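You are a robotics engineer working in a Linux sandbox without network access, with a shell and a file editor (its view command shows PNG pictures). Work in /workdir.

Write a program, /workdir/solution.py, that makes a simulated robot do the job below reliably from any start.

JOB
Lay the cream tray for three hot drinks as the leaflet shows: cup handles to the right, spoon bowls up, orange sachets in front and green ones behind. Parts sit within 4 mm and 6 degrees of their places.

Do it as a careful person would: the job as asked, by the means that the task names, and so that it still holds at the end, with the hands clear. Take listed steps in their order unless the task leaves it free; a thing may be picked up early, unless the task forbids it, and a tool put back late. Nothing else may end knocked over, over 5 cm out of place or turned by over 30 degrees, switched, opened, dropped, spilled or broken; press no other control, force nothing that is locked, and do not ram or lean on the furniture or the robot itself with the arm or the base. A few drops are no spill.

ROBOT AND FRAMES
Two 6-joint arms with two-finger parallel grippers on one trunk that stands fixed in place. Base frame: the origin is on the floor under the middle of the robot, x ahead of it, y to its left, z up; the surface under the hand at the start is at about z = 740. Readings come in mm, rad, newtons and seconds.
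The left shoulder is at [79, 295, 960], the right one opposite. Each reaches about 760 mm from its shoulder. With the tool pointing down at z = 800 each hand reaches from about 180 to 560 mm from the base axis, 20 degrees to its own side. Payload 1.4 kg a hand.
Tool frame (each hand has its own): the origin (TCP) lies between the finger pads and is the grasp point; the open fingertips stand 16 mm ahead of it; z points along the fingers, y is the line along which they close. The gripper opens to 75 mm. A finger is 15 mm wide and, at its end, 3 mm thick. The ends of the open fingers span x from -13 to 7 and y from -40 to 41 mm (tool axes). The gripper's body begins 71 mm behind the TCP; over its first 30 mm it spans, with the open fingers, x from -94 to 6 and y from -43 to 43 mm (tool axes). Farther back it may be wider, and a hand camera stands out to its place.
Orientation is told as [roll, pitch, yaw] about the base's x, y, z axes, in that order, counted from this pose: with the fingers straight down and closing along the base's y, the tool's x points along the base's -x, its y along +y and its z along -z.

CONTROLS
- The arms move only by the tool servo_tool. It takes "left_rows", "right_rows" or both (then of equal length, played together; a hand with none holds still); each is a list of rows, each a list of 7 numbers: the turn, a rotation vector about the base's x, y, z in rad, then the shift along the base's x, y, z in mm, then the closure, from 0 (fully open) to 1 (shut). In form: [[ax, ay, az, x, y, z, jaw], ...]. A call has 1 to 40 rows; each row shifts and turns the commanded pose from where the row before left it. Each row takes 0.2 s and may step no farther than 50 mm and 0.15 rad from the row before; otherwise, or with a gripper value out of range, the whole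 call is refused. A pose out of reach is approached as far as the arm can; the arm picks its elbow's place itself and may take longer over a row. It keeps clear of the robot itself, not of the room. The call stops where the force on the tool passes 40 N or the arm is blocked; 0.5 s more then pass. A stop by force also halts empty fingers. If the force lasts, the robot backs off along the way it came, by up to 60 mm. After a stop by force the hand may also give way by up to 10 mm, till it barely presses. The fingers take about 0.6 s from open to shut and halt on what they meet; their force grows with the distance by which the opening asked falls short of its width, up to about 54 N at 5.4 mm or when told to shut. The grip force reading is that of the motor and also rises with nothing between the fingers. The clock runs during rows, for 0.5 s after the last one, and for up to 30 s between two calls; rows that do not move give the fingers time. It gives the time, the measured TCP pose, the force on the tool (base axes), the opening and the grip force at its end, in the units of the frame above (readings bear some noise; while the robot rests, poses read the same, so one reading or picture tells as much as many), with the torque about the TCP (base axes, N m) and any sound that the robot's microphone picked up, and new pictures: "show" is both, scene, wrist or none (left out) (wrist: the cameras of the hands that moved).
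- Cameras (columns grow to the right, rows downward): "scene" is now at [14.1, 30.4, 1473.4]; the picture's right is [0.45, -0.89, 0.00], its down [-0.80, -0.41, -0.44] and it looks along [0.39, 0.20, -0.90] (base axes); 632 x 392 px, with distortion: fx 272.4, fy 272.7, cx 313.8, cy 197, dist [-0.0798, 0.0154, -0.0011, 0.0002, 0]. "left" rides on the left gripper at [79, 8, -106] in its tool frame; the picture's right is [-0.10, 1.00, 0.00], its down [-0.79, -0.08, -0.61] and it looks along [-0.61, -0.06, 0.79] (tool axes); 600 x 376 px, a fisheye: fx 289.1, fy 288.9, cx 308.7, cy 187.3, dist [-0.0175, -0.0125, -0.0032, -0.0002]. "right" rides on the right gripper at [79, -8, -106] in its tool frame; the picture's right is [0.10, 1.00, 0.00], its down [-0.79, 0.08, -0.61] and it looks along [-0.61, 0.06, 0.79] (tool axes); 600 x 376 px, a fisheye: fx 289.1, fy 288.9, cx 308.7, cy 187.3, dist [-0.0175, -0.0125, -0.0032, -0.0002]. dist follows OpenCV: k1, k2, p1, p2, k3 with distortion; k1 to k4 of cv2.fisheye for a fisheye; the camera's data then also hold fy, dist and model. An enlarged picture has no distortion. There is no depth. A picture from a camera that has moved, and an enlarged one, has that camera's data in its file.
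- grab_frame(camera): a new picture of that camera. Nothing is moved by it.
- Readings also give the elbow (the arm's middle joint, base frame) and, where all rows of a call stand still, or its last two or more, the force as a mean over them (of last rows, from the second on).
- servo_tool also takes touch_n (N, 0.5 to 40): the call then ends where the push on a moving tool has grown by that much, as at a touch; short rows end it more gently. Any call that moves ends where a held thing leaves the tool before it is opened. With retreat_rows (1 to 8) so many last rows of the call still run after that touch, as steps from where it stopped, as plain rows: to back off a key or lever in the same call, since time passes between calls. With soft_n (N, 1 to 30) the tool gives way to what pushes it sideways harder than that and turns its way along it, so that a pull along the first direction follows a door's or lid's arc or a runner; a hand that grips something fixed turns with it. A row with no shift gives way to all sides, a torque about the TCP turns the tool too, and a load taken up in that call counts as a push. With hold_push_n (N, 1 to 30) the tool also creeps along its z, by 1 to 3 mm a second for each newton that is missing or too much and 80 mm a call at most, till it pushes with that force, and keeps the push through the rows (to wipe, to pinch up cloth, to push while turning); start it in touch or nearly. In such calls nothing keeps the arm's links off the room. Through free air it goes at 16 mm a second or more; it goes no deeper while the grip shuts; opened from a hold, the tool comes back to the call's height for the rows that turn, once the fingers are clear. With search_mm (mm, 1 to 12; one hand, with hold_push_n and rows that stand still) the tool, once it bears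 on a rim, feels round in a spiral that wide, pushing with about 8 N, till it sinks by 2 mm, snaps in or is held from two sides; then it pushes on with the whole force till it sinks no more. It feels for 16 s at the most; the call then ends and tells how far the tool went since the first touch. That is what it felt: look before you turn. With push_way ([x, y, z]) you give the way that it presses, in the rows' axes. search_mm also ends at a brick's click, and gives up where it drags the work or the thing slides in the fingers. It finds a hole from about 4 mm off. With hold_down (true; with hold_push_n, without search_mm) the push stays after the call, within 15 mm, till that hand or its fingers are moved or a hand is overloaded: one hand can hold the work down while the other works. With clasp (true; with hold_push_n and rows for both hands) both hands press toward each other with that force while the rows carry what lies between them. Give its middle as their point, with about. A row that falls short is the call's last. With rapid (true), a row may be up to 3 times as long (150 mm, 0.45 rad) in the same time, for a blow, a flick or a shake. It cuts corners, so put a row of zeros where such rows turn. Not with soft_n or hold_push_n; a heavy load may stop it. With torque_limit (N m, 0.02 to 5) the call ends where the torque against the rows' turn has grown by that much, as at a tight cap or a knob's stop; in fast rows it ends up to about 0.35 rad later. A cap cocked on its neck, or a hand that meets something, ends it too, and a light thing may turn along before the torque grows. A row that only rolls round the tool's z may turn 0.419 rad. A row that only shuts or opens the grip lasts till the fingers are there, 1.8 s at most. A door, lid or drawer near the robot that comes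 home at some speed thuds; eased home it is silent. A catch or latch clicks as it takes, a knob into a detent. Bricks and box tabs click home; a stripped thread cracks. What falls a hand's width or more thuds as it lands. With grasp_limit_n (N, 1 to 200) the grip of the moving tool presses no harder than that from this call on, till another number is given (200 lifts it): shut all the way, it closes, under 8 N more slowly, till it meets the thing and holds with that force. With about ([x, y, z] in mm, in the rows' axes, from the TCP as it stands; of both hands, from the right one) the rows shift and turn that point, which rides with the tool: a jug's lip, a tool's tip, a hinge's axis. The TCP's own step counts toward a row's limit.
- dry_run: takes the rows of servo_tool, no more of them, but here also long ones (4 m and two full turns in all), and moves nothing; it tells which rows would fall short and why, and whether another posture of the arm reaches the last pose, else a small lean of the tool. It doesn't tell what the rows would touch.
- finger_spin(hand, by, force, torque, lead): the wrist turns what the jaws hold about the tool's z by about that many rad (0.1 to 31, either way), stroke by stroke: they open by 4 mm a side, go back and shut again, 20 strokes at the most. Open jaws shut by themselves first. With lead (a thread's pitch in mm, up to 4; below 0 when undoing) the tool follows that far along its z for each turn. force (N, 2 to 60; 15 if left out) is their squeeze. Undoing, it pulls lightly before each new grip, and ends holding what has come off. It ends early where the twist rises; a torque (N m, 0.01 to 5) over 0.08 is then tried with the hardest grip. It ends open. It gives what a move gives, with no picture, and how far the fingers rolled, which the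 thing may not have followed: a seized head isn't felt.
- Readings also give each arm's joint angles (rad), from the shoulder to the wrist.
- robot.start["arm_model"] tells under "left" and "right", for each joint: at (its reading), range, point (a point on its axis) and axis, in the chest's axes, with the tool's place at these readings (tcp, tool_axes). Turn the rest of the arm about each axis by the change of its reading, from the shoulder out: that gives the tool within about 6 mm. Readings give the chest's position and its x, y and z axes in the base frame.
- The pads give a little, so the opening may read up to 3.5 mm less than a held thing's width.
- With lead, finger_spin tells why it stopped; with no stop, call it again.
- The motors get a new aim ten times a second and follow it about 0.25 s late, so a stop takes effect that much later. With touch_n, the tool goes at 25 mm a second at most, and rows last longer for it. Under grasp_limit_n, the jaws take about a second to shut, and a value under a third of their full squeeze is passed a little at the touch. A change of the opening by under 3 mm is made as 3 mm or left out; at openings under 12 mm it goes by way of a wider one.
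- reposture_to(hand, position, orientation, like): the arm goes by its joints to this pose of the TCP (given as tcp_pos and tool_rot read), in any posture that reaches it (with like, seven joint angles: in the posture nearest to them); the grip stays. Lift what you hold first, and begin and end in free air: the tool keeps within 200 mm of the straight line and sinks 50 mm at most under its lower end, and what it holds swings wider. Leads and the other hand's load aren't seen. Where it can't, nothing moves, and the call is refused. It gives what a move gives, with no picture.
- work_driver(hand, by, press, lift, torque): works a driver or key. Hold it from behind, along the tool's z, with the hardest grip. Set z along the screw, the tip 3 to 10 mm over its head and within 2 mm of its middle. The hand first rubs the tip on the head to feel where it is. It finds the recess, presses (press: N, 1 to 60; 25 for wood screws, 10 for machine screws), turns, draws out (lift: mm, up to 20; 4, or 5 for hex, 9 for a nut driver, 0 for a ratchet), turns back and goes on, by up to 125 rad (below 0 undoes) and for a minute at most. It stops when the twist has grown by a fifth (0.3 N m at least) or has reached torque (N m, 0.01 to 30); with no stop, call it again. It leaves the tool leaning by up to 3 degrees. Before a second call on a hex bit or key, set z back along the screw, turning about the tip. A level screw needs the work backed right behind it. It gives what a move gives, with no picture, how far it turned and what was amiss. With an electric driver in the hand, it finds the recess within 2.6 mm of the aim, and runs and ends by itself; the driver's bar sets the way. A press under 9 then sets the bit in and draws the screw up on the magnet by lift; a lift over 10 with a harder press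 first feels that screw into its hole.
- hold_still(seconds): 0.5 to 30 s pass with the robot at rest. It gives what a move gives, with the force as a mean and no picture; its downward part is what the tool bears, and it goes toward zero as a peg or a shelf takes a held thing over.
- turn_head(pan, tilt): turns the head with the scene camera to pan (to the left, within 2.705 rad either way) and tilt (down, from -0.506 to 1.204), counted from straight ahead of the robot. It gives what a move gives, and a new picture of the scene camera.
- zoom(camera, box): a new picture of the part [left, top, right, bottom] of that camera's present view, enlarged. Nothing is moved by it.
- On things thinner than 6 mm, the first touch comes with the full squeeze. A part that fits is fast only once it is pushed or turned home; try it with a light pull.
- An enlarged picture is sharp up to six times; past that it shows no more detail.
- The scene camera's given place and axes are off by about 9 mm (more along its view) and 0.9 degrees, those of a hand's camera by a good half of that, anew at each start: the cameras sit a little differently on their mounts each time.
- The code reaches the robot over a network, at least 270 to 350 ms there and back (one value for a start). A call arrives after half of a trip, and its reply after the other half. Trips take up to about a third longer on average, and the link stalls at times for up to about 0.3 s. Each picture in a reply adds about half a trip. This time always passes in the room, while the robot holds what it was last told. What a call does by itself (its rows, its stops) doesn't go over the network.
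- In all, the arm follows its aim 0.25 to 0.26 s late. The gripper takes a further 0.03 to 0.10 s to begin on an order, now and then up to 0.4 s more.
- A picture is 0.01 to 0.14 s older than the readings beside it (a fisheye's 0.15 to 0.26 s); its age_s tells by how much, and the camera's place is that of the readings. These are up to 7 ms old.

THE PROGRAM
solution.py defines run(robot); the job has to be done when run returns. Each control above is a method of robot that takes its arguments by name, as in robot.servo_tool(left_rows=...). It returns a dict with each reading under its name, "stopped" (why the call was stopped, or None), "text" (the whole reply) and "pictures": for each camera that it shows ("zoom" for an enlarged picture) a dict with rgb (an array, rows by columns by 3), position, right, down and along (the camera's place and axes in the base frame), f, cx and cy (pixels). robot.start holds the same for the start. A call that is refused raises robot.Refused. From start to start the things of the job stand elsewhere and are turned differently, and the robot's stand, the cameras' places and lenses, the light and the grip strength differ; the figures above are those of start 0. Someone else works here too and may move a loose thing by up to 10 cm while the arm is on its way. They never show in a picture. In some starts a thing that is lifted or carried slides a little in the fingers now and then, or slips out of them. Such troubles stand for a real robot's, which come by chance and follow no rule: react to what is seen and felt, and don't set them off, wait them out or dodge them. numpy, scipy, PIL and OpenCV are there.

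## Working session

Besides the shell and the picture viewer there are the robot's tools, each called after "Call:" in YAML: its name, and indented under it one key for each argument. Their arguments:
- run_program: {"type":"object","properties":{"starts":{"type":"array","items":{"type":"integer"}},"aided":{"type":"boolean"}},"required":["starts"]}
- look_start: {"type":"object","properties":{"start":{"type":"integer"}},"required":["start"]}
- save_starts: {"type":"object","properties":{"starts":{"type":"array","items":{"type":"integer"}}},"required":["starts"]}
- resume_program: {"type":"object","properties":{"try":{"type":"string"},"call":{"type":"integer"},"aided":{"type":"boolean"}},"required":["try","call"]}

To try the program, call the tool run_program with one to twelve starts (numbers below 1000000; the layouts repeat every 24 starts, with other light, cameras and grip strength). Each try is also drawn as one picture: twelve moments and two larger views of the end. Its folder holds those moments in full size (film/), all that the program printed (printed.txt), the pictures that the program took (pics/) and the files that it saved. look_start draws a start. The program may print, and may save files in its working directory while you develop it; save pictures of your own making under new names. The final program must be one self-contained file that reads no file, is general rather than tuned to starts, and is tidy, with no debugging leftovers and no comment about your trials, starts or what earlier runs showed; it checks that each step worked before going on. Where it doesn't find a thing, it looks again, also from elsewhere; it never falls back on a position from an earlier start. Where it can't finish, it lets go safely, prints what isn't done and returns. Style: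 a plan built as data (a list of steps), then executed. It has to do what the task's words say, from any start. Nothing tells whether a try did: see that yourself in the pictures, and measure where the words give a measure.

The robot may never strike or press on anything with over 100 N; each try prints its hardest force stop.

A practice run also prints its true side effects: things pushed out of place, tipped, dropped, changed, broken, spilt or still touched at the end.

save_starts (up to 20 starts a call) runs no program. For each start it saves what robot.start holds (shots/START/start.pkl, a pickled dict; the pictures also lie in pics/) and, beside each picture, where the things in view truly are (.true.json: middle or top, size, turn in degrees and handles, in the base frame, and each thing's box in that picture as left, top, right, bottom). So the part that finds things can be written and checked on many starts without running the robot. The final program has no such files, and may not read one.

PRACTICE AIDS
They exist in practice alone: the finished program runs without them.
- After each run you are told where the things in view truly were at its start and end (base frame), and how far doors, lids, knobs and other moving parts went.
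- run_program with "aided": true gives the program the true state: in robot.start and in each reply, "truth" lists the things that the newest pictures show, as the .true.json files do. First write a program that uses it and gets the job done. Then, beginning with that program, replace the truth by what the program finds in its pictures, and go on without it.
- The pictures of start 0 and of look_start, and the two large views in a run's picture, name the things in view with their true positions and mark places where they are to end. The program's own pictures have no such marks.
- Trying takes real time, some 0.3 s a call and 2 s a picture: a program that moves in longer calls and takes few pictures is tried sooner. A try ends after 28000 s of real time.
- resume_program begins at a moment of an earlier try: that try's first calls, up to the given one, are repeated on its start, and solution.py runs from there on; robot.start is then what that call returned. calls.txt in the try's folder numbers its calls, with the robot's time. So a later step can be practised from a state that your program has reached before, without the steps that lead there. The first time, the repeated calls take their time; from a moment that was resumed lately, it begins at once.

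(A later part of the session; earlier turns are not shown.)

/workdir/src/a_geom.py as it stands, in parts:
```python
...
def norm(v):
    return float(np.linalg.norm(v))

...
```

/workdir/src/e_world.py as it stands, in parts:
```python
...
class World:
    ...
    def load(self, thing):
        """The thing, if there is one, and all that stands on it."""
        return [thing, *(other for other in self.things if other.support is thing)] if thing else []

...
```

Call:
run_program:
  starts: [94,84,93,82,85,91,73,80,79,72,86,74]
  aided: true

```text
start 94: the program ran to its end; ended at 1210 s after 673 calls; force stops 0; side effects: none; picture: runs/030_start94/film.png
truly, at the start (base frame, mm): cream guest tray middle [470.0, 133.0, 768.0], turned -90.0 degrees; red saucer middle [380.0, 605.0, 757.0], turned -128.0 degrees; red cup middle [415.0, -132.0, 775.0], turned 60.0 degrees; green saucer middle [536.0, 423.0, 759.0], turned -90.0 degrees; green cup middle [315.0, -255.0, 775.0], turned -15.0 degrees; blue saucer middle [374.0, 422.0, 759.0], turned -122.0 degrees; blue cup middle [316.0, -136.0, 775.0], turned 10.0 degrees; small mesh holder middle [625.0, 537.0, 783.0], turned 69.0 degrees; little spoon middle [492.0, -299.0, 814.0], turned -90.0 degrees; little spoon middle [534.0, -299.0, 814.0], turned -90.0 degrees; little spoon middle [576.0, -299.0, 814.0], turned -90.0 degrees; green sachet middle [547.0, -214.0, 794.0], turned -90.0 degrees; green sachet middle [520.0, -144.0, 794.0], turned -90.0 degrees; purple sachet middle [574.0, -144.0, 794.0], turned -90.0 degrees; purple sachet middle [520.0, -214.0, 794.0], turned -90.0 degrees; orange sachet middle [574.0, -214.0, 794.0], turned -90.0 degrees
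truly, at the end (base frame, mm): cream guest tray middle [470.0, 133.0, 768.0], turned -90.0 degrees; red saucer middle [380.0, 606.0, 757.0], turned -128.0 degrees; red cup middle [415.0, -132.0, 775.0], turned 60.0 degrees; green saucer middle [536.0, 423.0, 759.0], turned -90.0 degrees; green cup middle [315.0, -255.0, 775.0], turned -15.0 degrees; blue saucer middle [374.0, 422.0, 759.0], turned -122.0 degrees; blue cup middle [316.0, -136.0, 775.0], turned 10.0 degrees; small mesh holder middle [543.0, 283.0, 789.0], turned 28.0 degrees; little spoon middle [563.0, 282.0, 818.0], turned -91.0 degrees; little spoon middle [531.0, 266.0, 818.0], turned 146.0 degrees; little spoon middle [533.0, 301.0, 818.0], turned 29.0 degrees; green sachet middle [547.0, -214.0, 794.0], turned -90.0 degrees; green sachet middle [520.0, -144.0, 794.0], turned -90.0 degrees; purple sachet middle [574.0, -144.0, 794.0], turned -90.0 degrees; purple sachet middle [520.0, -214.0, 794.0], turned -90.0 degrees; orange sachet middle [574.0, -214.0, 794.0], turned -90.0 degrees
hhol 1.5/0.8; sspo 2.4/2.5; sspo 2.1/1.8; sspo 2.9/3.5; sspo 0.7/0.7; sspo 1.7/2.1; sspo 0.9/1.9; sspo 0.9/3.0; sspo 1.0/1.1 calls 673 clock 1207.2

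start 84: the program ran to its end; ended at 880 s after 491 calls; force stops 0; side effects: none; picture: runs/030_start84/film.png
truly, at the start (base frame, mm): cream guest tray middle [470.0, 170.0, 768.0], turned -90.0 degrees; red saucer middle [432.0, 674.0, 750.0], turned -14.0 degrees; red cup middle [416.0, -95.0, 775.0], turned 60.0 degrees; green saucer middle [708.0, 490.0, 750.0], turned -84.0 degrees; green cup middle [330.0, -225.0, 775.0], turned -36.0 degrees; blue saucer middle [364.0, 454.0, 759.0], turned 68.0 degrees; blue cup middle [317.0, -100.0, 775.0], turned 10.0 degrees; small mesh holder middle [620.0, 695.0, 776.0], turned 16.0 degrees; little spoon middle [493.0, -262.0, 814.0], turned -90.0 degrees; little spoon middle [535.0, -262.0, 814.0], turned -90.0 degrees; green sachet middle [548.0, -177.0, 794.0], turned -90.0 degrees; green sachet middle [521.0, -107.0, 794.0], turned -90.0 degrees; purple sachet middle [575.0, -107.0, 794.0], turned -90.0 degrees; purple sachet middle [521.0, -177.0, 794.0], turned -90.0 degrees; orange sachet middle [575.0, -177.0, 794.0], turned -90.0 degrees; orange sachet middle [548.0, -107.0, 794.0], turned -90.0 degrees
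truly, at the end (base frame, mm): cream guest tray middle [470.0, 170.0, 768.0], turned -90.0 degrees; red saucer middle [432.0, 674.0, 750.0], turned -14.0 degrees; red cup middle [416.0, -95.0, 775.0], turned 60.0 degrees; green saucer middle [708.0, 490.0, 750.0], turned -84.0 degrees; green cup middle [330.0, -225.0, 775.0], turned -36.0 degrees; blue saucer middle [364.0, 454.0, 759.0], turned 68.0 degrees; blue cup middle [317.0, -100.0, 775.0], turned 10.0 degrees; small mesh holder middle [543.0, 320.0, 789.0], turned 30.0 degrees; little spoon middle [535.0, 302.0, 818.0], turned 150.0 degrees; little spoon middle [534.0, 335.0, 818.0], turned 32.0 degrees; little spoon middle [564.0, 321.0, 818.0], turned -85.0 degrees; green sachet middle [548.0, -177.0, 794.0], turned -90.0 degrees; green sachet middle [521.0, -107.0, 794.0], turned -90.0 degrees; purple sachet middle [575.0, -107.0, 794.0], turned -90.0 degrees; purple sachet middle [521.0, -177.0, 794.0], turned -90.0 degrees; orange sachet middle [575.0, -177.0, 794.0], turned -90.0 degrees
hhol 0.6/1.8; sspo 3.4/11.6; sspo 2.2/2.0; hhol 1.1/0.6; sspo 2.5/2.2; sspo 2.4/1.7 calls 491 clock 877.5

start 93: the program ran to its end; ended at 845 s after 454 calls; force stops 0; side effects: none; picture: runs/030_start93/film.png
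truly, at the start (base frame, mm): cream guest tray middle [420.0, 270.0, 768.0], turned -90.0 degrees; red saucer middle [360.0, 665.0, 759.0], turned -90.0 degrees; red cup middle [366.0, 5.0, 775.0], turned 60.0 degrees; green saucer middle [485.0, 560.0, 759.0], turned -90.0 degrees; green cup middle [266.0, -118.0, 775.0], turned -15.0 degrees; blue saucer middle [265.0, 555.0, 759.0], turned -90.0 degrees; blue cup middle [267.0, 0.0, 775.0], turned 10.0 degrees; small mesh holder middle [726.0, 599.0, 776.0], turned 44.0 degrees; little spoon middle [444.0, -162.0, 814.0], turned -90.0 degrees; little spoon middle [486.0, -162.0, 814.0], turned -90.0 degrees; little spoon middle [528.0, -162.0, 814.0], turned -90.0 degrees; green sachet middle [498.0, -77.0, 794.0], turned -90.0 degrees; green sachet middle [471.0, -7.0, 794.0], turned -90.0 degrees; purple sachet middle [525.0, -7.0, 794.0], turned -90.0 degrees; purple sachet middle [471.0, -77.0, 794.0], turned -90.0 degrees; orange sachet middle [525.0, -77.0, 794.0], turned -90.0 degrees
truly, at the end (base frame, mm): cream guest tray middle [420.0, 270.0, 768.0], turned -90.0 degrees; red saucer middle [360.0, 665.0, 759.0], turned -90.0 degrees; red cup middle [366.0, 5.0, 775.0], turned 60.0 degrees; green saucer middle [485.0, 560.0, 759.0], turned -90.0 degrees; green cup middle [267.0, -118.0, 775.0], turned -15.0 degrees; blue saucer middle [265.0, 555.0, 759.0], turned -90.0 degrees; blue cup middle [267.0, 0.0, 775.0], turned 10.0 degrees; small mesh holder middle [493.0, 420.0, 789.0], turned 34.0 degrees; little spoon middle [510.0, 422.0, 818.0], turned -85.0 degrees; little spoon middle [484.0, 402.0, 818.0], turned 150.0 degrees; little spoon middle [481.0, 437.0, 818.0], turned 33.0 degrees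; green sachet middle [498.0, -77.0, 794.0], turned -90.0 degrees; green sachet middle [471.0, -7.0, 794.0], turned -90.0 degrees; purple sachet middle [525.0, -7.0, 794.0], turned -90.0 degrees; purple sachet middle [471.0, -77.0, 794.0], turned -90.0 degrees; orange sachet middle [525.0, -77.0, 794.0], turned -90.0 degrees
hhol 1.1/0.6; sspo 1.1/1.6; sspo 1.0/1.2; sspo 1.0/1.1; sspo 1.3/2.2; sspo 0.6/2.0 calls 454 clock 842.3

start 82: the program ran to its end; ended at 1484 s after 803 calls; force stops 0; side effects: none; picture: runs/030_start82/film.png
truly, at the start (base frame, mm): cream guest tray middle [470.0, 170.0, 768.0], turned -90.0 degrees; red saucer middle [428.0, 639.0, 757.0], turned 84.0 degrees; red cup middle [416.0, -95.0, 775.0], turned 60.0 degrees; green saucer middle [535.0, 460.0, 759.0], turned -90.0 degrees; green cup middle [317.0, -218.0, 775.0], turned -15.0 degrees; blue saucer middle [315.0, 455.0, 759.0], turned -90.0 degrees; blue cup middle [317.0, -100.0, 775.0], turned 10.0 degrees; small mesh holder middle [721.0, 486.0, 776.0], turned -98.0 degrees; little spoon middle [494.0, -262.0, 814.0], turned -90.0 degrees; little spoon middle [536.0, -262.0, 814.0], turned -90.0 degrees; little spoon middle [578.0, -262.0, 814.0], turned -90.0 degrees; green sachet middle [548.0, -177.0, 794.0], turned -90.0 degrees; green sachet middle [521.0, -107.0, 794.0], turned -90.0 degrees; purple sachet middle [575.0, -107.0, 794.0], turned -90.0 degrees; purple sachet middle [521.0, -177.0, 794.0], turned -90.0 degrees; orange sachet middle [575.0, -177.0, 794.0], turned -90.0 degrees
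truly, at the end (base frame, mm): cream guest tray middle [470.0, 170.0, 768.0], turned -90.0 degrees; red saucer middle [428.0, 640.0, 757.0], turned 84.0 degrees; red cup middle [416.0, -95.0, 775.0], turned 60.0 degrees; green saucer middle [535.0, 460.0, 759.0], turned -90.0 degrees; green cup middle [316.0, -218.0, 775.0], turned -15.0 degrees; blue saucer middle [315.0, 455.0, 759.0], turned -90.0 degrees; blue cup middle [317.0, -100.0, 775.0], turned 10.0 degrees; small mesh holder middle [540.0, 321.0, 789.0], turned -91.0 degrees; little spoon middle [560.0, 321.0, 818.0], turned -91.0 degrees; little spoon middle [531.0, 303.0, 818.0], turned 154.0 degrees; little spoon middle [531.0, 337.0, 818.0], turned 28.0 degrees; green sachet middle [548.0, -177.0, 794.0], turned -90.0 degrees; green sachet middle [521.0, -107.0, 794.0], turned -90.0 degrees; purple sachet middle [575.0, -107.0, 794.0], turned -90.0 degrees; purple sachet middle [521.0, -177.0, 794.0], turned -90.0 degrees; orange sachet middle [575.0, -177.0, 794.0], turned -90.0 degrees
hhol 0.9/1.0; sspo 0.6/1.3; sspo 1.3/1.2; sspo 1.9/1.6; sspo 1.4/2.6; sspo 0.2/1.6; sspo 1.2/2.1; sspo 1.7/1.7; sspo 2.6/4.9; sspo 1.5/2.6; sspo 0.6/4.2 calls 803 clock 1481.2

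start 85: the program ran to its end; ended at 1252 s after 676 calls; force stops 0; side effects: none; picture: runs/030_start85/film.png
truly, at the start (base frame, mm): cream guest tray middle [470.0, 120.0, 768.0], turned -90.0 degrees; red saucer middle [410.0, 515.0, 759.0], turned -90.0 degrees; red cup middle [416.0, -145.0, 775.0], turned 60.0 degrees; green saucer middle [715.0, 418.0, 750.0], turned 171.0 degrees; green cup middle [316.0, -268.0, 775.0], turned -15.0 degrees; blue saucer middle [315.0, 405.0, 759.0], turned -90.0 degrees; blue cup middle [317.0, -150.0, 775.0], turned 10.0 degrees; small mesh holder middle [533.0, 592.0, 783.0], turned 5.0 degrees; little spoon middle [493.0, -312.0, 814.0], turned -90.0 degrees; little spoon middle [535.0, -312.0, 814.0], turned -90.0 degrees; green sachet middle [548.0, -227.0, 794.0], turned -90.0 degrees; green sachet middle [521.0, -157.0, 794.0], turned -90.0 degrees; purple sachet middle [575.0, -157.0, 794.0], turned -90.0 degrees; purple sachet middle [521.0, -227.0, 794.0], turned -90.0 degrees; orange sachet middle [575.0, -227.0, 794.0], turned -90.0 degrees; orange sachet middle [548.0, -157.0, 794.0], turned -90.0 degrees
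truly, at the end (base frame, mm): cream guest tray middle [470.0, 120.0, 768.0], turned -90.0 degrees; red saucer middle [410.0, 515.0, 759.0], turned -90.0 degrees; red cup middle [416.0, -145.0, 775.0], turned 60.0 degrees; green saucer middle [715.0, 418.0, 750.0], turned 171.0 degrees; green cup middle [316.0, -268.0, 775.0], turned -15.0 degrees; blue saucer middle [315.0, 405.0, 759.0], turned -90.0 degrees; blue cup middle [317.0, -150.0, 775.0], turned 10.0 degrees; small mesh holder middle [540.0, 269.0, 789.0], turned -90.0 degrees; little spoon middle [562.0, 269.0, 818.0], turned -88.0 degrees; little spoon middle [530.0, 253.0, 818.0], turned 146.0 degrees; little spoon middle [531.0, 287.0, 818.0], turned 29.0 degrees; green sachet middle [548.0, -227.0, 794.0], turned -90.0 degrees; green sachet middle [521.0, -157.0, 794.0], turned -90.0 degrees; purple sachet middle [575.0, -157.0, 794.0], turned -90.0 degrees; purple sachet middle [521.0, -227.0, 794.0], turned -90.0 degrees; orange sachet middle [575.0, -227.0, 794.0], turned -90.0 degrees
hhol 1.3/0.9; sspo 4.1/5.9; sspo 3.5/3.1; sspo 4.0/7.2; sspo 2.6/2.7; sspo 0.9/0.7; sspo 2.0/2.2; sspo 0.3/0.4; sspo 1.2/1.3 calls 676 clock 1248.7

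start 91: the program ran to its end; ended at 1568 s after 918 calls; force stops 0; side effects: none; picture: runs/030_start91/film.png
truly, at the start (base frame, mm): cream guest tray middle [469.0, 240.0, 768.0], turned -89.0 degrees; red saucer middle [480.0, 780.0, 750.0], turned -91.0 degrees; red cup middle [417.0, -25.0, 775.0], turned 61.0 degrees; green saucer middle [502.0, 512.0, 759.0], turned 92.0 degrees; green cup middle [319.0, -149.0, 775.0], turned -14.0 degrees; blue saucer middle [311.0, 524.0, 759.0], turned -89.0 degrees; blue cup middle [318.0, -31.0, 775.0], turned 11.0 degrees; small mesh holder middle [700.0, 599.0, 776.0], turned -66.0 degrees; little spoon middle [496.0, -191.0, 814.0], turned -89.0 degrees; little spoon middle [538.0, -191.0, 814.0], turned -89.0 degrees; little spoon middle [580.0, -191.0, 814.0], turned -89.0 degrees; green sachet middle [550.0, -106.0, 794.0], turned -89.0 degrees; green sachet middle [522.0, -36.0, 794.0], turned -89.0 degrees; purple sachet middle [576.0, -36.0, 794.0], turned -89.0 degrees; purple sachet middle [523.0, -106.0, 794.0], turned -89.0 degrees; orange sachet middle [577.0, -106.0, 794.0], turned -89.0 degrees
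truly, at the end (base frame, mm): cream guest tray middle [468.0, 240.0, 768.0], turned -89.0 degrees; red saucer middle [480.0, 780.0, 750.0], turned -91.0 degrees; red cup middle [417.0, -25.0, 775.0], turned 61.0 degrees; green saucer middle [502.0, 512.0, 759.0], turned 92.0 degrees; green cup middle [319.0, -149.0, 775.0], turned -14.0 degrees; blue saucer middle [311.0, 524.0, 759.0], turned -89.0 degrees; blue cup middle [318.0, -31.0, 775.0], turned 11.0 degrees; small mesh holder middle [537.0, 392.0, 789.0], turned -90.0 degrees; little spoon middle [554.0, 392.0, 818.0], turned -89.0 degrees; little spoon middle [528.0, 375.0, 818.0], turned 147.0 degrees; little spoon middle [526.0, 408.0, 818.0], turned 30.0 degrees; green sachet middle [550.0, -106.0, 794.0], turned -89.0 degrees; green sachet middle [522.0, -36.0, 794.0], turned -89.0 degrees; purple sachet middle [576.0, -36.0, 794.0], turned -89.0 degrees; purple sachet middle [523.0, -106.0, 794.0], turned -89.0 degrees; orange sachet middle [577.0, -106.0, 794.0], turned -89.0 degrees
hhol 1.0/1.1; sspo 5.1/4.4; sspo 3.8/8.7; sspo 2.7/2.9; sspo 0.8/1.2; sspo 2.0/3.2; sspo 0.7/1.0; sspo 4.1/5.2; sspo 2.7/2.3; sspo 2.1/2.1; sspo 3.2/4.0; sspo 0.1/2.0; sspo 2.8/2.6 calls 918 clock 1565.6

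start 73: the program ran to its end; ended at 1037 s after 567 calls; force stops 0; side effects: none; picture: runs/030_start73/film.png
truly, at the start (base frame, mm): cream guest tray middle [466.0, 186.0, 768.0], turned -90.0 degrees; red saucer middle [413.0, 623.0, 759.0], turned 99.0 degrees; red cup middle [412.0, -79.0, 775.0], turned 60.0 degrees; green saucer middle [531.0, 476.0, 759.0], turned -90.0 degrees; green cup middle [313.0, -202.0, 775.0], turned -15.0 degrees; blue saucer middle [277.0, 480.0, 759.0], turned -3.0 degrees; blue cup middle [313.0, -84.0, 775.0], turned 10.0 degrees; small mesh holder middle [703.0, 494.0, 776.0], turned 71.0 degrees; little spoon middle [490.0, -246.0, 814.0], turned -90.0 degrees; little spoon middle [532.0, -246.0, 814.0], turned -90.0 degrees; little spoon middle [574.0, -246.0, 814.0], turned -90.0 degrees; green sachet middle [544.0, -161.0, 794.0], turned -90.0 degrees; green sachet middle [517.0, -91.0, 794.0], turned -90.0 degrees; purple sachet middle [571.0, -91.0, 794.0], turned -90.0 degrees; purple sachet middle [517.0, -161.0, 794.0], turned -90.0 degrees; orange sachet middle [571.0, -161.0, 794.0], turned -90.0 degrees
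truly, at the end (base frame, mm): cream guest tray middle [466.0, 186.0, 768.0], turned -90.0 degrees; red saucer middle [413.0, 623.0, 759.0], turned 99.0 degrees; red cup middle [412.0, -79.0, 775.0], turned 60.0 degrees; green saucer middle [531.0, 476.0, 759.0], turned -90.0 degrees; green cup middle [313.0, -202.0, 775.0], turned -15.0 degrees; blue saucer middle [277.0, 480.0, 759.0], turned -3.0 degrees; blue cup middle [313.0, -84.0, 775.0], turned 10.0 degrees; small mesh holder middle [537.0, 335.0, 789.0], turned 31.0 degrees; little spoon middle [559.0, 336.0, 818.0], turned -84.0 degrees; little spoon middle [528.0, 317.0, 818.0], turned 146.0 degrees; little spoon middle [527.0, 350.0, 818.0], turned 31.0 degrees; green sachet middle [544.0, -161.0, 794.0], turned -90.0 degrees; green sachet middle [517.0, -91.0, 794.0], turned -90.0 degrees; purple sachet middle [571.0, -91.0, 794.0], turned -90.0 degrees; purple sachet middle [517.0, -161.0, 794.0], turned -90.0 degrees; orange sachet middle [571.0, -161.0, 794.0], turned -90.0 degrees
hhol 1.7/1.9; sspo 0.8/1.2; hhol 0.7/0.9; sspo 3.3/3.3; sspo 0.8/1.3; sspo 0.9/1.3; sspo 1.9/1.3; <there is no way to bring the spoon to its place>; <there is no way to bring the spoon to its place> calls 567 clock 1029.1

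start 80: the program ran to its end; ended at 1072 s after 595 calls; force stops 0; side effects: none; picture: runs/030_start80/film.png
truly, at the start (base frame, mm): cream guest tray middle [412.0, 152.0, 768.0], turned -90.0 degrees; red saucer middle [366.0, 695.0, 750.0], turned -51.0 degrees; red cup middle [359.0, -113.0, 775.0], turned 60.0 degrees; green saucer middle [453.0, 488.0, 759.0], turned 173.0 degrees; green cup middle [284.0, -245.0, 775.0], turned 50.0 degrees; blue saucer middle [257.0, 437.0, 759.0], turned -90.0 degrees; blue cup middle [260.0, -118.0, 775.0], turned 10.0 degrees; small mesh holder middle [651.0, 488.0, 776.0], turned 13.0 degrees; little spoon middle [437.0, -280.0, 814.0], turned -90.0 degrees; little spoon middle [479.0, -280.0, 814.0], turned -90.0 degrees; little spoon middle [521.0, -280.0, 814.0], turned -90.0 degrees; green sachet middle [491.0, -195.0, 794.0], turned -90.0 degrees; green sachet middle [464.0, -125.0, 794.0], turned -90.0 degrees; purple sachet middle [518.0, -125.0, 794.0], turned -90.0 degrees; purple sachet middle [464.0, -195.0, 794.0], turned -90.0 degrees; orange sachet middle [518.0, -195.0, 794.0], turned -90.0 degrees
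truly, at the end (base frame, mm): cream guest tray middle [412.0, 152.0, 768.0], turned -90.0 degrees; red saucer middle [366.0, 695.0, 750.0], turned -51.0 degrees; red cup middle [359.0, -113.0, 775.0], turned 60.0 degrees; green saucer middle [453.0, 488.0, 759.0], turned 173.0 degrees; green cup middle [284.0, -245.0, 775.0], turned 50.0 degrees; blue saucer middle [257.0, 437.0, 759.0], turned -90.0 degrees; blue cup middle [260.0, -118.0, 775.0], turned 10.0 degrees; small mesh holder middle [484.0, 300.0, 789.0], turned 30.0 degrees; little spoon middle [505.0, 300.0, 818.0], turned -89.0 degrees; little spoon middle [475.0, 284.0, 818.0], turned 151.0 degrees; little spoon middle [476.0, 318.0, 818.0], turned 34.0 degrees; green sachet middle [491.0, -195.0, 794.0], turned -90.0 degrees; green sachet middle [464.0, -125.0, 794.0], turned -90.0 degrees; purple sachet middle [518.0, -125.0, 794.0], turned -90.0 degrees; purple sachet middle [464.0, -195.0, 794.0], turned -90.0 degrees; orange sachet middle [518.0, -195.0, 794.0], turned -90.0 degrees
hhol 0.2/0.4; sspo 2.9/3.2; sspo 1.0/1.2; sspo 0.5/1.2; sspo 0.4/0.4; sspo 0.4/0.5; sspo 0.9/3.1; sspo 0.6/1.2 calls 595 clock 1069.1

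start 79: the program ran to its end; ended at 1084 s after 603 calls; force stops 0; side effects: none; picture: runs/030_start79/film.png
truly, at the start (base frame, mm): cream guest tray middle [416.0, 301.0, 768.0], turned -91.0 degrees; red saucer middle [378.0, 788.0, 755.0], turned -156.0 degrees; red cup middle [359.0, 37.0, 775.0], turned 59.0 degrees; green saucer middle [484.0, 590.0, 759.0], turned -91.0 degrees; green cup middle [259.0, -86.0, 775.0], turned -16.0 degrees; blue saucer middle [264.0, 587.0, 759.0], turned -91.0 degrees; blue cup middle [260.0, 32.0, 775.0], turned 9.0 degrees; small mesh holder middle [550.0, 744.0, 785.0], turned -39.0 degrees; little spoon middle [435.0, -131.0, 814.0], turned -91.0 degrees; little spoon middle [477.0, -132.0, 814.0], turned -91.0 degrees; little spoon middle [519.0, -132.0, 814.0], turned -91.0 degrees; green sachet middle [491.0, -47.0, 794.0], turned -91.0 degrees; green sachet middle [464.0, 24.0, 794.0], turned -91.0 degrees; purple sachet middle [518.0, 23.0, 794.0], turned -91.0 degrees; purple sachet middle [464.0, -46.0, 794.0], turned -91.0 degrees; orange sachet middle [518.0, -47.0, 794.0], turned -91.0 degrees
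truly, at the end (base frame, mm): cream guest tray middle [416.0, 301.0, 768.0], turned -91.0 degrees; red saucer middle [378.0, 788.0, 755.0], turned -156.0 degrees; red cup middle [359.0, 37.0, 775.0], turned 59.0 degrees; green saucer middle [484.0, 590.0, 759.0], turned -91.0 degrees; green cup middle [259.0, -86.0, 775.0], turned -16.0 degrees; blue saucer middle [264.0, 587.0, 759.0], turned -91.0 degrees; blue cup middle [260.0, 32.0, 775.0], turned 9.0 degrees; small mesh holder middle [490.0, 451.0, 789.0], turned -89.0 degrees; little spoon middle [507.0, 451.0, 818.0], turned -85.0 degrees; little spoon middle [480.0, 433.0, 818.0], turned 150.0 degrees; little spoon middle [479.0, 467.0, 818.0], turned 28.0 degrees; green sachet middle [491.0, -47.0, 794.0], turned -91.0 degrees; green sachet middle [464.0, 24.0, 794.0], turned -91.0 degrees; purple sachet middle [518.0, 23.0, 794.0], turned -91.0 degrees; purple sachet middle [464.0, -46.0, 794.0], turned -91.0 degrees; orange sachet middle [518.0, -47.0, 794.0], turned -91.0 degrees
hhol 0.4/0.5; hhol 1.7/1.4; sspo 1.1/2.5; sspo 1.4/1.6; sspo 0.6/1.9; sspo 1.3/1.1; sspo 1.0/0.9; sspo 3.7/6.2; sspo 0.3/0.7 calls 603 clock 1080.9

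start 72: the program ran to its end; ended at 1307 s after 717 calls; force stops 0; side effects: none; picture: runs/030_start72/film.png
truly, at the start (base frame, mm): cream guest tray middle [420.0, 270.0, 768.0], turned -90.0 degrees; red saucer middle [387.0, 739.0, 757.0], turned -95.0 degrees; red cup middle [366.0, 5.0, 775.0], turned 60.0 degrees; green saucer middle [498.0, 553.0, 759.0], turned 105.0 degrees; green cup middle [266.0, -118.0, 775.0], turned -15.0 degrees; blue saucer middle [265.0, 555.0, 759.0], turned -90.0 degrees; blue cup middle [267.0, 0.0, 775.0], turned 10.0 degrees; small mesh holder middle [594.0, 785.0, 776.0], turned 174.0 degrees; little spoon middle [444.0, -162.0, 814.0], turned -90.0 degrees; little spoon middle [486.0, -162.0, 814.0], turned -90.0 degrees; little spoon middle [528.0, -162.0, 814.0], turned -90.0 degrees; green sachet middle [498.0, -77.0, 794.0], turned -90.0 degrees; green sachet middle [471.0, -7.0, 794.0], turned -90.0 degrees; purple sachet middle [525.0, -7.0, 794.0], turned -90.0 degrees; purple sachet middle [471.0, -77.0, 794.0], turned -90.0 degrees; orange sachet middle [525.0, -77.0, 794.0], turned -90.0 degrees
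truly, at the end (base frame, mm): cream guest tray middle [420.0, 270.0, 768.0], turned -90.0 degrees; red saucer middle [387.0, 741.0, 757.0], turned -95.0 degrees; red cup middle [366.0, 5.0, 775.0], turned 60.0 degrees; green saucer middle [498.0, 553.0, 759.0], turned 105.0 degrees; green cup middle [267.0, -118.0, 775.0], turned -15.0 degrees; blue saucer middle [265.0, 555.0, 759.0], turned -90.0 degrees; blue cup middle [267.0, 0.0, 775.0], turned 10.0 degrees; small mesh holder middle [493.0, 420.0, 789.0], turned 151.0 degrees; little spoon middle [510.0, 420.0, 818.0], turned -87.0 degrees; little spoon middle [482.0, 400.0, 818.0], turned 147.0 degrees; little spoon middle [484.0, 438.0, 818.0], turned 32.0 degrees; green sachet middle [498.0, -77.0, 794.0], turned -90.0 degrees; green sachet middle [471.0, -7.0, 794.0], turned -90.0 degrees; purple sachet middle [525.0, -7.0, 794.0], turned -90.0 degrees; purple sachet middle [471.0, -77.0, 794.0], turned -90.0 degrees; orange sachet middle [525.0, -77.0, 794.0], turned -90.0 degrees
hhol 1.2/0.7; sspo 1.4/2.1; sspo 2.4/2.2; hhol 1.0/0.6; sspo 1.1/2.0; sspo 0.2/2.7; sspo 1.8/3.0; sspo 0.9/1.3; sspo 1.8/2.0; sspo 1.9/2.2 calls 717 clock 1303.6

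start 86: the program ran to its end; ended at 1135 s after 614 calls; force stops 0; side effects: none; picture: runs/030_start86/film.png
truly, at the start (base frame, mm): cream guest tray middle [470.0, 141.0, 768.0], turned -90.0 degrees; red saucer middle [414.0, 591.0, 759.0], turned -174.0 degrees; red cup middle [415.0, -124.0, 775.0], turned 60.0 degrees; green saucer middle [535.0, 431.0, 759.0], turned -90.0 degrees; green cup middle [316.0, -247.0, 775.0], turned -15.0 degrees; blue saucer middle [315.0, 426.0, 759.0], turned -90.0 degrees; blue cup middle [316.0, -129.0, 775.0], turned 10.0 degrees; small mesh holder middle [664.0, 544.0, 776.0], turned 55.0 degrees; little spoon middle [493.0, -291.0, 814.0], turned -90.0 degrees; little spoon middle [535.0, -291.0, 814.0], turned -90.0 degrees; little spoon middle [577.0, -291.0, 814.0], turned -90.0 degrees; green sachet middle [547.0, -206.0, 794.0], turned -90.0 degrees; green sachet middle [520.0, -136.0, 794.0], turned -90.0 degrees; purple sachet middle [574.0, -136.0, 794.0], turned -90.0 degrees; purple sachet middle [520.0, -206.0, 794.0], turned -90.0 degrees; orange sachet middle [574.0, -206.0, 794.0], turned -90.0 degrees
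truly, at the end (base frame, mm): cream guest tray middle [469.0, 141.0, 768.0], turned -90.0 degrees; red saucer middle [414.0, 591.0, 759.0], turned -174.0 degrees; red cup middle [415.0, -124.0, 775.0], turned 60.0 degrees; green saucer middle [535.0, 431.0, 759.0], turned -90.0 degrees; green cup middle [316.0, -247.0, 775.0], turned -15.0 degrees; blue saucer middle [315.0, 426.0, 759.0], turned -90.0 degrees; blue cup middle [316.0, -129.0, 775.0], turned 10.0 degrees; small mesh holder middle [541.0, 290.0, 789.0], turned 30.0 degrees; little spoon middle [531.0, 273.0, 818.0], turned 146.0 degrees; little spoon middle [531.0, 307.0, 818.0], turned 29.0 degrees; little spoon middle [559.0, 291.0, 818.0], turned -91.0 degrees; green sachet middle [547.0, -206.0, 794.0], turned -90.0 degrees; green sachet middle [520.0, -136.0, 794.0], turned -90.0 degrees; purple sachet middle [574.0, -136.0, 794.0], turned -90.0 degrees; purple sachet middle [520.0, -206.0, 794.0], turned -90.0 degrees; orange sachet middle [574.0, -206.0, 794.0], turned -90.0 degrees
hhol 0.4/1.3; sspo 2.8/2.6; sspo 0.5/0.5; sspo 5.6/6.4; sspo 3.3/3.3; sspo 1.9/2.5; sspo 1.8/1.9; sspo 2.3/3.4 calls 614 clock 1132.0

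start 74: the program ran to its end; ended at 1094 s after 617 calls; force stops 0; side effects: none; picture: runs/030_start74/film.png
truly, at the start (base frame, mm): cream guest tray middle [420.0, 220.0, 768.0], turned -90.0 degrees; red saucer middle [360.0, 615.0, 759.0], turned -90.0 degrees; red cup middle [366.0, -45.0, 775.0], turned 60.0 degrees; green saucer middle [551.0, 527.0, 759.0], turned -91.0 degrees; green cup middle [279.0, -177.0, 775.0], turned -128.0 degrees; blue saucer middle [265.0, 505.0, 759.0], turned -90.0 degrees; blue cup middle [267.0, -50.0, 775.0], turned 10.0 degrees; small mesh holder middle [494.0, 659.0, 785.0], turned 171.0 degrees; little spoon middle [444.0, -212.0, 814.0], turned -90.0 degrees; little spoon middle [486.0, -212.0, 814.0], turned -90.0 degrees; little spoon middle [528.0, -212.0, 814.0], turned -90.0 degrees; green sachet middle [498.0, -127.0, 794.0], turned -90.0 degrees; green sachet middle [471.0, -57.0, 794.0], turned -90.0 degrees; purple sachet middle [525.0, -57.0, 794.0], turned -90.0 degrees; purple sachet middle [471.0, -127.0, 794.0], turned -90.0 degrees; orange sachet middle [525.0, -127.0, 794.0], turned -90.0 degrees
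truly, at the end (base frame, mm): cream guest tray middle [420.0, 220.0, 768.0], turned -90.0 degrees; red saucer middle [360.0, 615.0, 759.0], turned -90.0 degrees; red cup middle [366.0, -45.0, 775.0], turned 60.0 degrees; green saucer middle [551.0, 527.0, 759.0], turned -91.0 degrees; green cup middle [279.0, -177.0, 775.0], turned -128.0 degrees; blue saucer middle [265.0, 505.0, 759.0], turned -90.0 degrees; blue cup middle [267.0, -50.0, 775.0], turned 10.0 degrees; small mesh holder middle [492.0, 371.0, 789.0], turned 153.0 degrees; little spoon middle [512.0, 371.0, 818.0], turned -85.0 degrees; little spoon middle [481.0, 387.0, 818.0], turned 29.0 degrees; little spoon middle [483.0, 354.0, 818.0], turned 154.0 degrees; green sachet middle [498.0, -127.0, 794.0], turned -90.0 degrees; green sachet middle [471.0, -57.0, 794.0], turned -90.0 degrees; purple sachet middle [525.0, -57.0, 794.0], turned -90.0 degrees; purple sachet middle [471.0, -127.0, 794.0], turned -90.0 degrees; orange sachet middle [525.0, -127.0, 794.0], turned -90.0 degrees
hhol 1.4/0.2; sspo 0.5/2.3; sspo 0.4/1.2; sspo 0.2/4.3; sspo 0.9/1.8; sspo 1.0/1.5; sspo 1.8/1.6; sspo 0.6/1.4 calls 617 clock 1091.5
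```

```bash
cd /workdir; cat > dev/ss.py <<'E'
import sys,glob,re,numpy as np
# spoon story: per move: route, then for the moved spoon: placed(yaw err mine) / measured mine / true
N=np.array([[91.3,148.7,0],[62.8,132.2,-120],[62.8,165.2,120]]);E=[]
w=lambda a,p=360:(a+p/2)%p-p/2
for r in sorted(glob.glob('/workdir/runs/'+sys.argv[1])):
    out=[];cur=None
    for l in open(r+'/log.txt'):
        f=l.split()
        if l.startswith('route'): out.append(f"\n  {f[1][0]}{f[-3][0]}{f[-4]}{'S'*(f[-2]!='True')}{'H'*(f[-1]=='True')}") if f[1] in('spoon','holder') else 0;cur=None
        if l.startswith('  lead'): out.append(f'lead{float(f[1]):+.0f}')
        if l.startswith('TROUBLE'): out.append('<'+l[8:70].strip()+'>')
        if (l.startswith('placed') or l.startswith('measure')) and ('spoon' in l or 'holder' in l):
            m=np.array(l.split('mine')[1].split()[:5],float);t=np.array(l.split('TRUE')[1].split(),float) if 'TRUE' in l else m*np.nan
            if 'holder' in l:
                if l[0]=='m': out.append(f"H{w(m[3],120):+.0f}/{w(t[3],120):+.0f}")
                continue
            k=np.linalg.norm(N[:,:2]-m[:2],axis=1).argmin()
            if np.linalg.norm(N[k,:2]-m[:2])>15: continue
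            if np.linalg.norm(t[:2]-m[:2])>8: t=t*np.nan
            if l[0]=='p': cur=k;out.append(f"{'BRL'[k]}:{w(m[3]-N[k,2]):+.0f}")
            else:
                E.append((k,w(m[3]-t[3]),m[4]-t[4],*(m[:2]-t[:2])))
                if k==cur or len(sys.argv)>2: out.append(f"{'brl'[k]}[{np.linalg.norm(m[:2]-N[k,:2]):.1f}/{np.linalg.norm(t[:2]-N[k,:2]):.1f} y{w(m[3]-N[k,2]):+.0f}/{w(t[3]-N[k,2]):+.0f} t{m[4]:.0f}/{t[4]:.0f}]")
    print(r.split('_')[-1],*out)
E=np.array(E)
for k in range(3): e=E[E[:,0]==k][:,1:];print('BRL'[k],len(e),np.nanmean(e,0).round(1),np.nanstd(e,0).round(1))
E
python3 dev/ss.py '030_*'
```

```text
start72 
  hl8.5 H-1/-1 
  sr14.0H B:-1 H-3/-3 b[2.5/3.2 y-6/-3 t1/0] 
  sl0.3 lead+3 B:-3 H-5/-3 b[4.3/4.1 y-5/-2 t2/2] 
  hl0.0 H+0/+0 
  sl1.2 B:-3 H-0/+0 b[2.1/2.1 y-4/+0 t1/1] 
  sl22.2S R:-62 H-0/-1 r[1.6/0.8 y-62/-60 t0/0] 
  sl3.5 R:+3 H+0/+0 r[0.9/0.8 y+3/+2 t2/2] 
  sr22.6H L:+3 H+4/+3 l[1.1/2.0 y+6/+7 t1/3] 
  sl5.0 lead-4 R:+2 H+5/+5 r[3.5/3.1 y+3/+2 t2/2] 
  sl1.2 lead-5 L:+1 H+2/+1 l[2.6/3.0 y+2/+2 t2/3]
start73 
  hl4.9 H-4/-4 
  sr21.2H lead+4 B:-4 H-5/-5 b[4.8/3.7 y-5/-1 t3/4] 
  hl0.0 H+1/+0 
  sl6.9 B:-0 H+2/+1 b[4.6/3.3 y-2/+2 t3/4] 
  sr44.2SH lead-2 R:+148 H+1/+1 r[1.2/0.8 y+149/+150 t0/0] 
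  sl9.2 R:-2 H+1/+1 r[1.0/1.4 y-2/-4 t0/0] 
  sr20.3H L:+0 H+1/+1 l[2.1/2.2 y+0/+1 t1/2] <again Trouble('there is no way to bring the spoon to its place> <again Trouble('there is no way to bring the spoon to its place>
start74 
  hl1.5 H+1/+0 
  sr15.3H B:+0 H+1/+0 b[1.4/0.8 y-4/-1 t0/0] 
  sl0.4 B:-2 H+1/+1 b[1.9/1.7 y-4/-1 t0/0] 
  sr27.7SH R:-61 H+1/+1 r[2.3/1.4 y-63/-60 t0/0] 
  sl3.9 R:+3 H+2/+1 r[1.9/1.7 y+3/+2 t1/0] 
  sr21.3H lead-2 L:+4 H+6/+5 l[4.0/3.8 y+6/+6 t0/0] 
  sl4.3 lead-7 L:-2 H+3/+2 l[1.7/2.9 y-1/-2 t1/2] 
  sl5.8 lead-3 R:+4 H+3/+3 r[1.4/1.8 y+3/+4 t0/0]
start79 
  hl4.1 H+5/+5 
  hl0.0 H-2/-1 
  sr14.4H lead+2 B:-1 H-3/-2 b[1.9/1.4 y-6/-1 t2/2] 
  sl0.3 lead+3 B:+1 H+1/+1 b[2.7/2.3 y-2/+1 t1/0] 
  sl18.1S R:+150 H+1/+1 r[2.3/1.1 y+179/+152 t0/1] 
  sl0.3 B:+0 H+1/+1 b[2.6/2.3 y-2/+2 t1/0] 
  sl1.5 R:-0 H+1/+1 r[1.5/0.1 y+0/+0 t1/0] 
  sl13.8 L:-3 H+4/+4 l[5.1/6.8 y+0/+1 t4/4] 
  sl1.7 lead-4 L:+0 H+3/+2 l[1.4/3.3 y-1/-1 t1/0]
start80 
  hl2.7 H-1/-1 
  sr16.3H B:+0 H-1/-2 b[2.9/2.6 y-2/+0 t2/3] 
  sr32.0SH R:+120 H-1/-1 r[4.0/4.9 y+120/+114 t2/5] 
  sl1.1 R:+0 H+0/-2 r[2.0/2.8 y+1/+0 t0/0] 
  sl1.0 B:+0 H-0/-1 b[0.9/0.4 y-1/+2 t0/0] 
  sr23.2H L:-2 H-1/-3 l[1.8/2.8 y-1/+1 t1/2] 
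  sl3.2 B:-5 H-3/-3 b[0.9/0.8 y-6/-2 t0/0] 
  sl6.0 lead+3 R:+3 H+1/+0 r[0.2/0.3 y+3/+1 t0/0]
start82 
  hl4.2 H-3/-3 
  sr17.7H lead+3 B:+1 H-1/-2 b[4.9/4.4 y-2/+1 t3/4] 
  sl2.1 B:-3 H-2/-3 b[1.0/1.5 y-5/-2 t1/1] 
  sr31.6SH lead+2 R:-62 H-2/-3 r[6.5/6.8 y-62/-61 t4/5] 
  sl3.0 lead+2 B:-1 H-3/-4 b[2.3/2.9 y-2/-1 t2/2] 
  sl6.0 lead+3 R:+0 H-0/-2 r[0.5/0.8 y+2/+0 t1/1] 
  sr23.7H L:-2 H+5/+4 l[2.0/2.9 y+0/-2 t0/0] 
  sl0.3 lead-5 L:-1 H+0/+0 l[0.4/1.4 y-1/+1 t1/2] 
  sl9.7 B:-6 H-1/+1 b[5.0/4.5 y-7/-4 t5/5] 
  sl2.1 B:-1 H+2/+1 b[2.5/2.3 y-2/+0 t0/0] 
  sl1.5 lead-2 R:+3 H+0/-1 r[1.7/2.0 y+4/+4 t1/0]
start84 
  hl4.9 H+2/+2 
  sr18.6H lead-2 B:-10 H+4/+4 b[4.6/4.7 y-12/-10 t3/4] 
  sl2.7 lead-4 B:+3 H+5/+5 b[2.6/2.6 y+2/+5 t2/3] 
  hl0.0 H-1/-1 
  sr15.0H R:-0 H-0/+0 r[3.4/2.5 y-1/+0 t2/3] 
  sr16.3H L:+0 H-1/+0 l[2.8/1.2 y-1/+2 t1/2]
start85 
  hl1.9 H+1/+1 
  sr23.2H B:-3 H+2/+2 b[5.4/5.5 y-4/+0 t4/6] 
  sl8.0 lead-2 B:+1 H+1/+1 b[6.1/5.3 y-1/+1 t4/5] 
  sl8.8 B:-7 H-0/+0 b[6.1/5.3 y-6/-1 t4/6] 
  sl11.4 B:-1 H+1/+0 b[4.5/5.3 y-2/-1 t3/3] 
  sr40.4SH R:-90 H-1/+0 r[2.5/3.3 y-92/-90 t1/2] 
  sl25.3S R:-57 H+1/+0 r[5.5/6.8 y-57/-59 t3/5] 
  sl4.0 R:-0 H+1/+0 r[2.1/3.8 y+0/+1 t0/0] 
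  sr22.6H L:-2 H+1/+0 l[1.7/2.5 y+1/-1 t1/3]
start86 
  hl4.1 H+2/+2 
  sr26.2H lead-2 B:-1 H+1/+1 b[1.6/1.3 y-1/-1 t2/4] 
  sr15.2H R:+0 H+1/+0 r[0.7/1.4 y+0/+2 t0/0] 
  sr22.5H L:-1 H+3/+4 l[6.1/6.1 y-1/+2 t4/4] 
  sl21.6 lead-3 B:-1 H+3/+4 b[5.2/3.5 y-2/+1 t4/5] 
  sl9.4 lead-3 R:+1 H+4/+4 r[1.8/2.2 y-0/+1 t1/1] 
  sl5.6 lead-4 L:-1 H+1/+1 l[1.4/2.0 y+0/-1 t1/0] 
  sl12.9 B:+1 H-0/+0 b[2.5/1.8 y-0/-1 t3/3]
start91 
  hl7.2 H+1/+0 
  sr19.7H B:+0 H+4/+3 b[5.4/3.8 y+3/+1 t3/5] 
  sl7.0 lead-4 B:-8 H+1/+0 b[5.4/3.0 y-8/-3 t3/5] 
  sl6.3 B:-2 H+1/+0 b[4.9/3.0 y-3/-1 t3/4] 
  sr37.5SH R:-57 H+2/+1 r[4.6/3.7 y-59/-57 t4/5] 
  sl9.0 lead-2 R:-3 H-0/-1 r[1.3/1.4 y+11/+8 t2/3] 
  sl11.2 R:+1 H+1/+0 r[1.3/1.4 y+2/+1 t0/0] 
  sl8.8 B:-1 H+2/+1 b[5.3/3.7 y-1/+2 t4/6] 
  sl12.6 lead-2 B:+2 H+2/+1 b[4.4/3.8 y+2/+3 t2/5] 
  sl3.8 lead-2 R:+2 H+3/+3 r[1.0/0.9 y+2/+0 t2/2] 
  sr19.9H lead-3 L:-1 H+5/+4 l[5.0/5.6 y+1/+0 t4/4] 
  sl3.7 lead-5 L:-0 H+1/+0 l[1.6/2.9 y+0/+0 t0/0] 
  sl20.2 B:+0 H-0/-1 b[4.0/3.2 y-0/+0 t3/4]
start93 
  hl9.1 H+2/+1 
  sr13.9H lead-2 B:-0 H+0/+1 b[1.8/1.7 y-3/+1 t0/0] 
  sl23.4S R:-60 H+1/+0 r[2.6/1.2 y-59/-59 t0/0] 
  sl4.4 R:+1 H+2/+1 r[2.1/1.7 y+2/+1 t1/0] 
  sr17.0H L:-1 H+6/+5 l[1.8/3.3 y+1/-2 t1/2] 
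  sl1.1 lead-6 L:+3 H+4/+4 l[2.1/2.5 y+3/+3 t1/0]
start94 
  hl3.1 H-2/-2 
  sr15.8H lead+2 B:-3 H-2/-2 b[3.5/2.9 y-4/-4 t2/3] 
  sr32.8SH lead+2 R:-94 H-4/-3 r[2.8/2.2 y-93/-95 t3/4] 
  sl8.1 lead+3 R:-2 H-2/-1 r[4.2/4.3 y-2/-5 t2/2] 
  sr18.8H lead+2 L:-3 H+2/+1 l[2.5/2.9 y+2/-3 t1/0] 
  sl7.0 lead-2 B:-0 H+2/+2 b[3.6/3.3 y-2/-1 t2/2] 
  sl3.5 lead-3 R:+3 H+5/+1 r[1.1/2.0 y+5/+3 t1/0] 
  sl2.4 lead-5 L:-3 H-2/-3 l[2.2/3.6 y-2/-2 t1/1] 
  sl6.3 lead+3 B:+1 H+0/-2 b[2.1/1.7 y-0/-1 t0/0]
B 91 [-3.3 -0.4 -0.2  0.2] [2.9 1.1 1.1 0.6]
R 64 [ 0.8 -0.2  0.8  0.4] [6.3 1.  1.1 0.6]
L 34 [ 0.3 -0.1  0.1 -0.8] [1.8 0.8 0.9 0.5]
```

```bash
cd /workdir; ls runs/030_start85 runs/030_start85/film | tr '\n' ' ' | sed 's/look[0-9]*[ab].jpg //g'; python3 -c "
from PIL import Image
im=Image.open('runs/030_start85/film.png');print(im.size);w,h=im.size;im.crop((0,h//2,w,h)).resize((1400,int(1400*(h-h//2)/w))).save('m.png')"; python3 -c "
import json,glob
f=glob.glob('shots/3/pics/*scene*true.json')[0];d=json.load(open(f));print(type(d), d.keys() if isinstance(d,dict) else '');print([x for x in (d if isinstance(d,list) else list(d.values())[0]) if 'spoon' in str(x)][0])"
```

```text
runs/030_start85: calls.txt end.pkl film film.png forces.npy log.txt pics printed.txt solution.py survey.pkl  runs/030_start85/film: 00_0s.png 01_47s.png 02_82s.png 03_139s.png 04_196s.png 05_312s.png 06_432s.png 07_624s.png 08_732s.png 09_911s.png 10_1064s.png 11_1252s.png (1280, 1000)
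<class 'dict'> dict_keys(['time_s', 'things'])Traceback (most recent call last):
  File "<string>", line 3, in <module>
    f=glob.glob('shots/3/pics/*scene*true.json')[0];d=json.load(open(f));print(type(d), d.keys() if isinstance(d,dict) else '');print([x for x in (d if isinstance(d,list) else list(d.values())[0]) if 'spoon' in str(x)][0])
                                                                                                                                                   ^^^^^^^^^^^^^^^^^^^^^^^^^^^^^^^^^^^^^^^^^^^^^^^^
TypeError: 'float' object is not iterable
```

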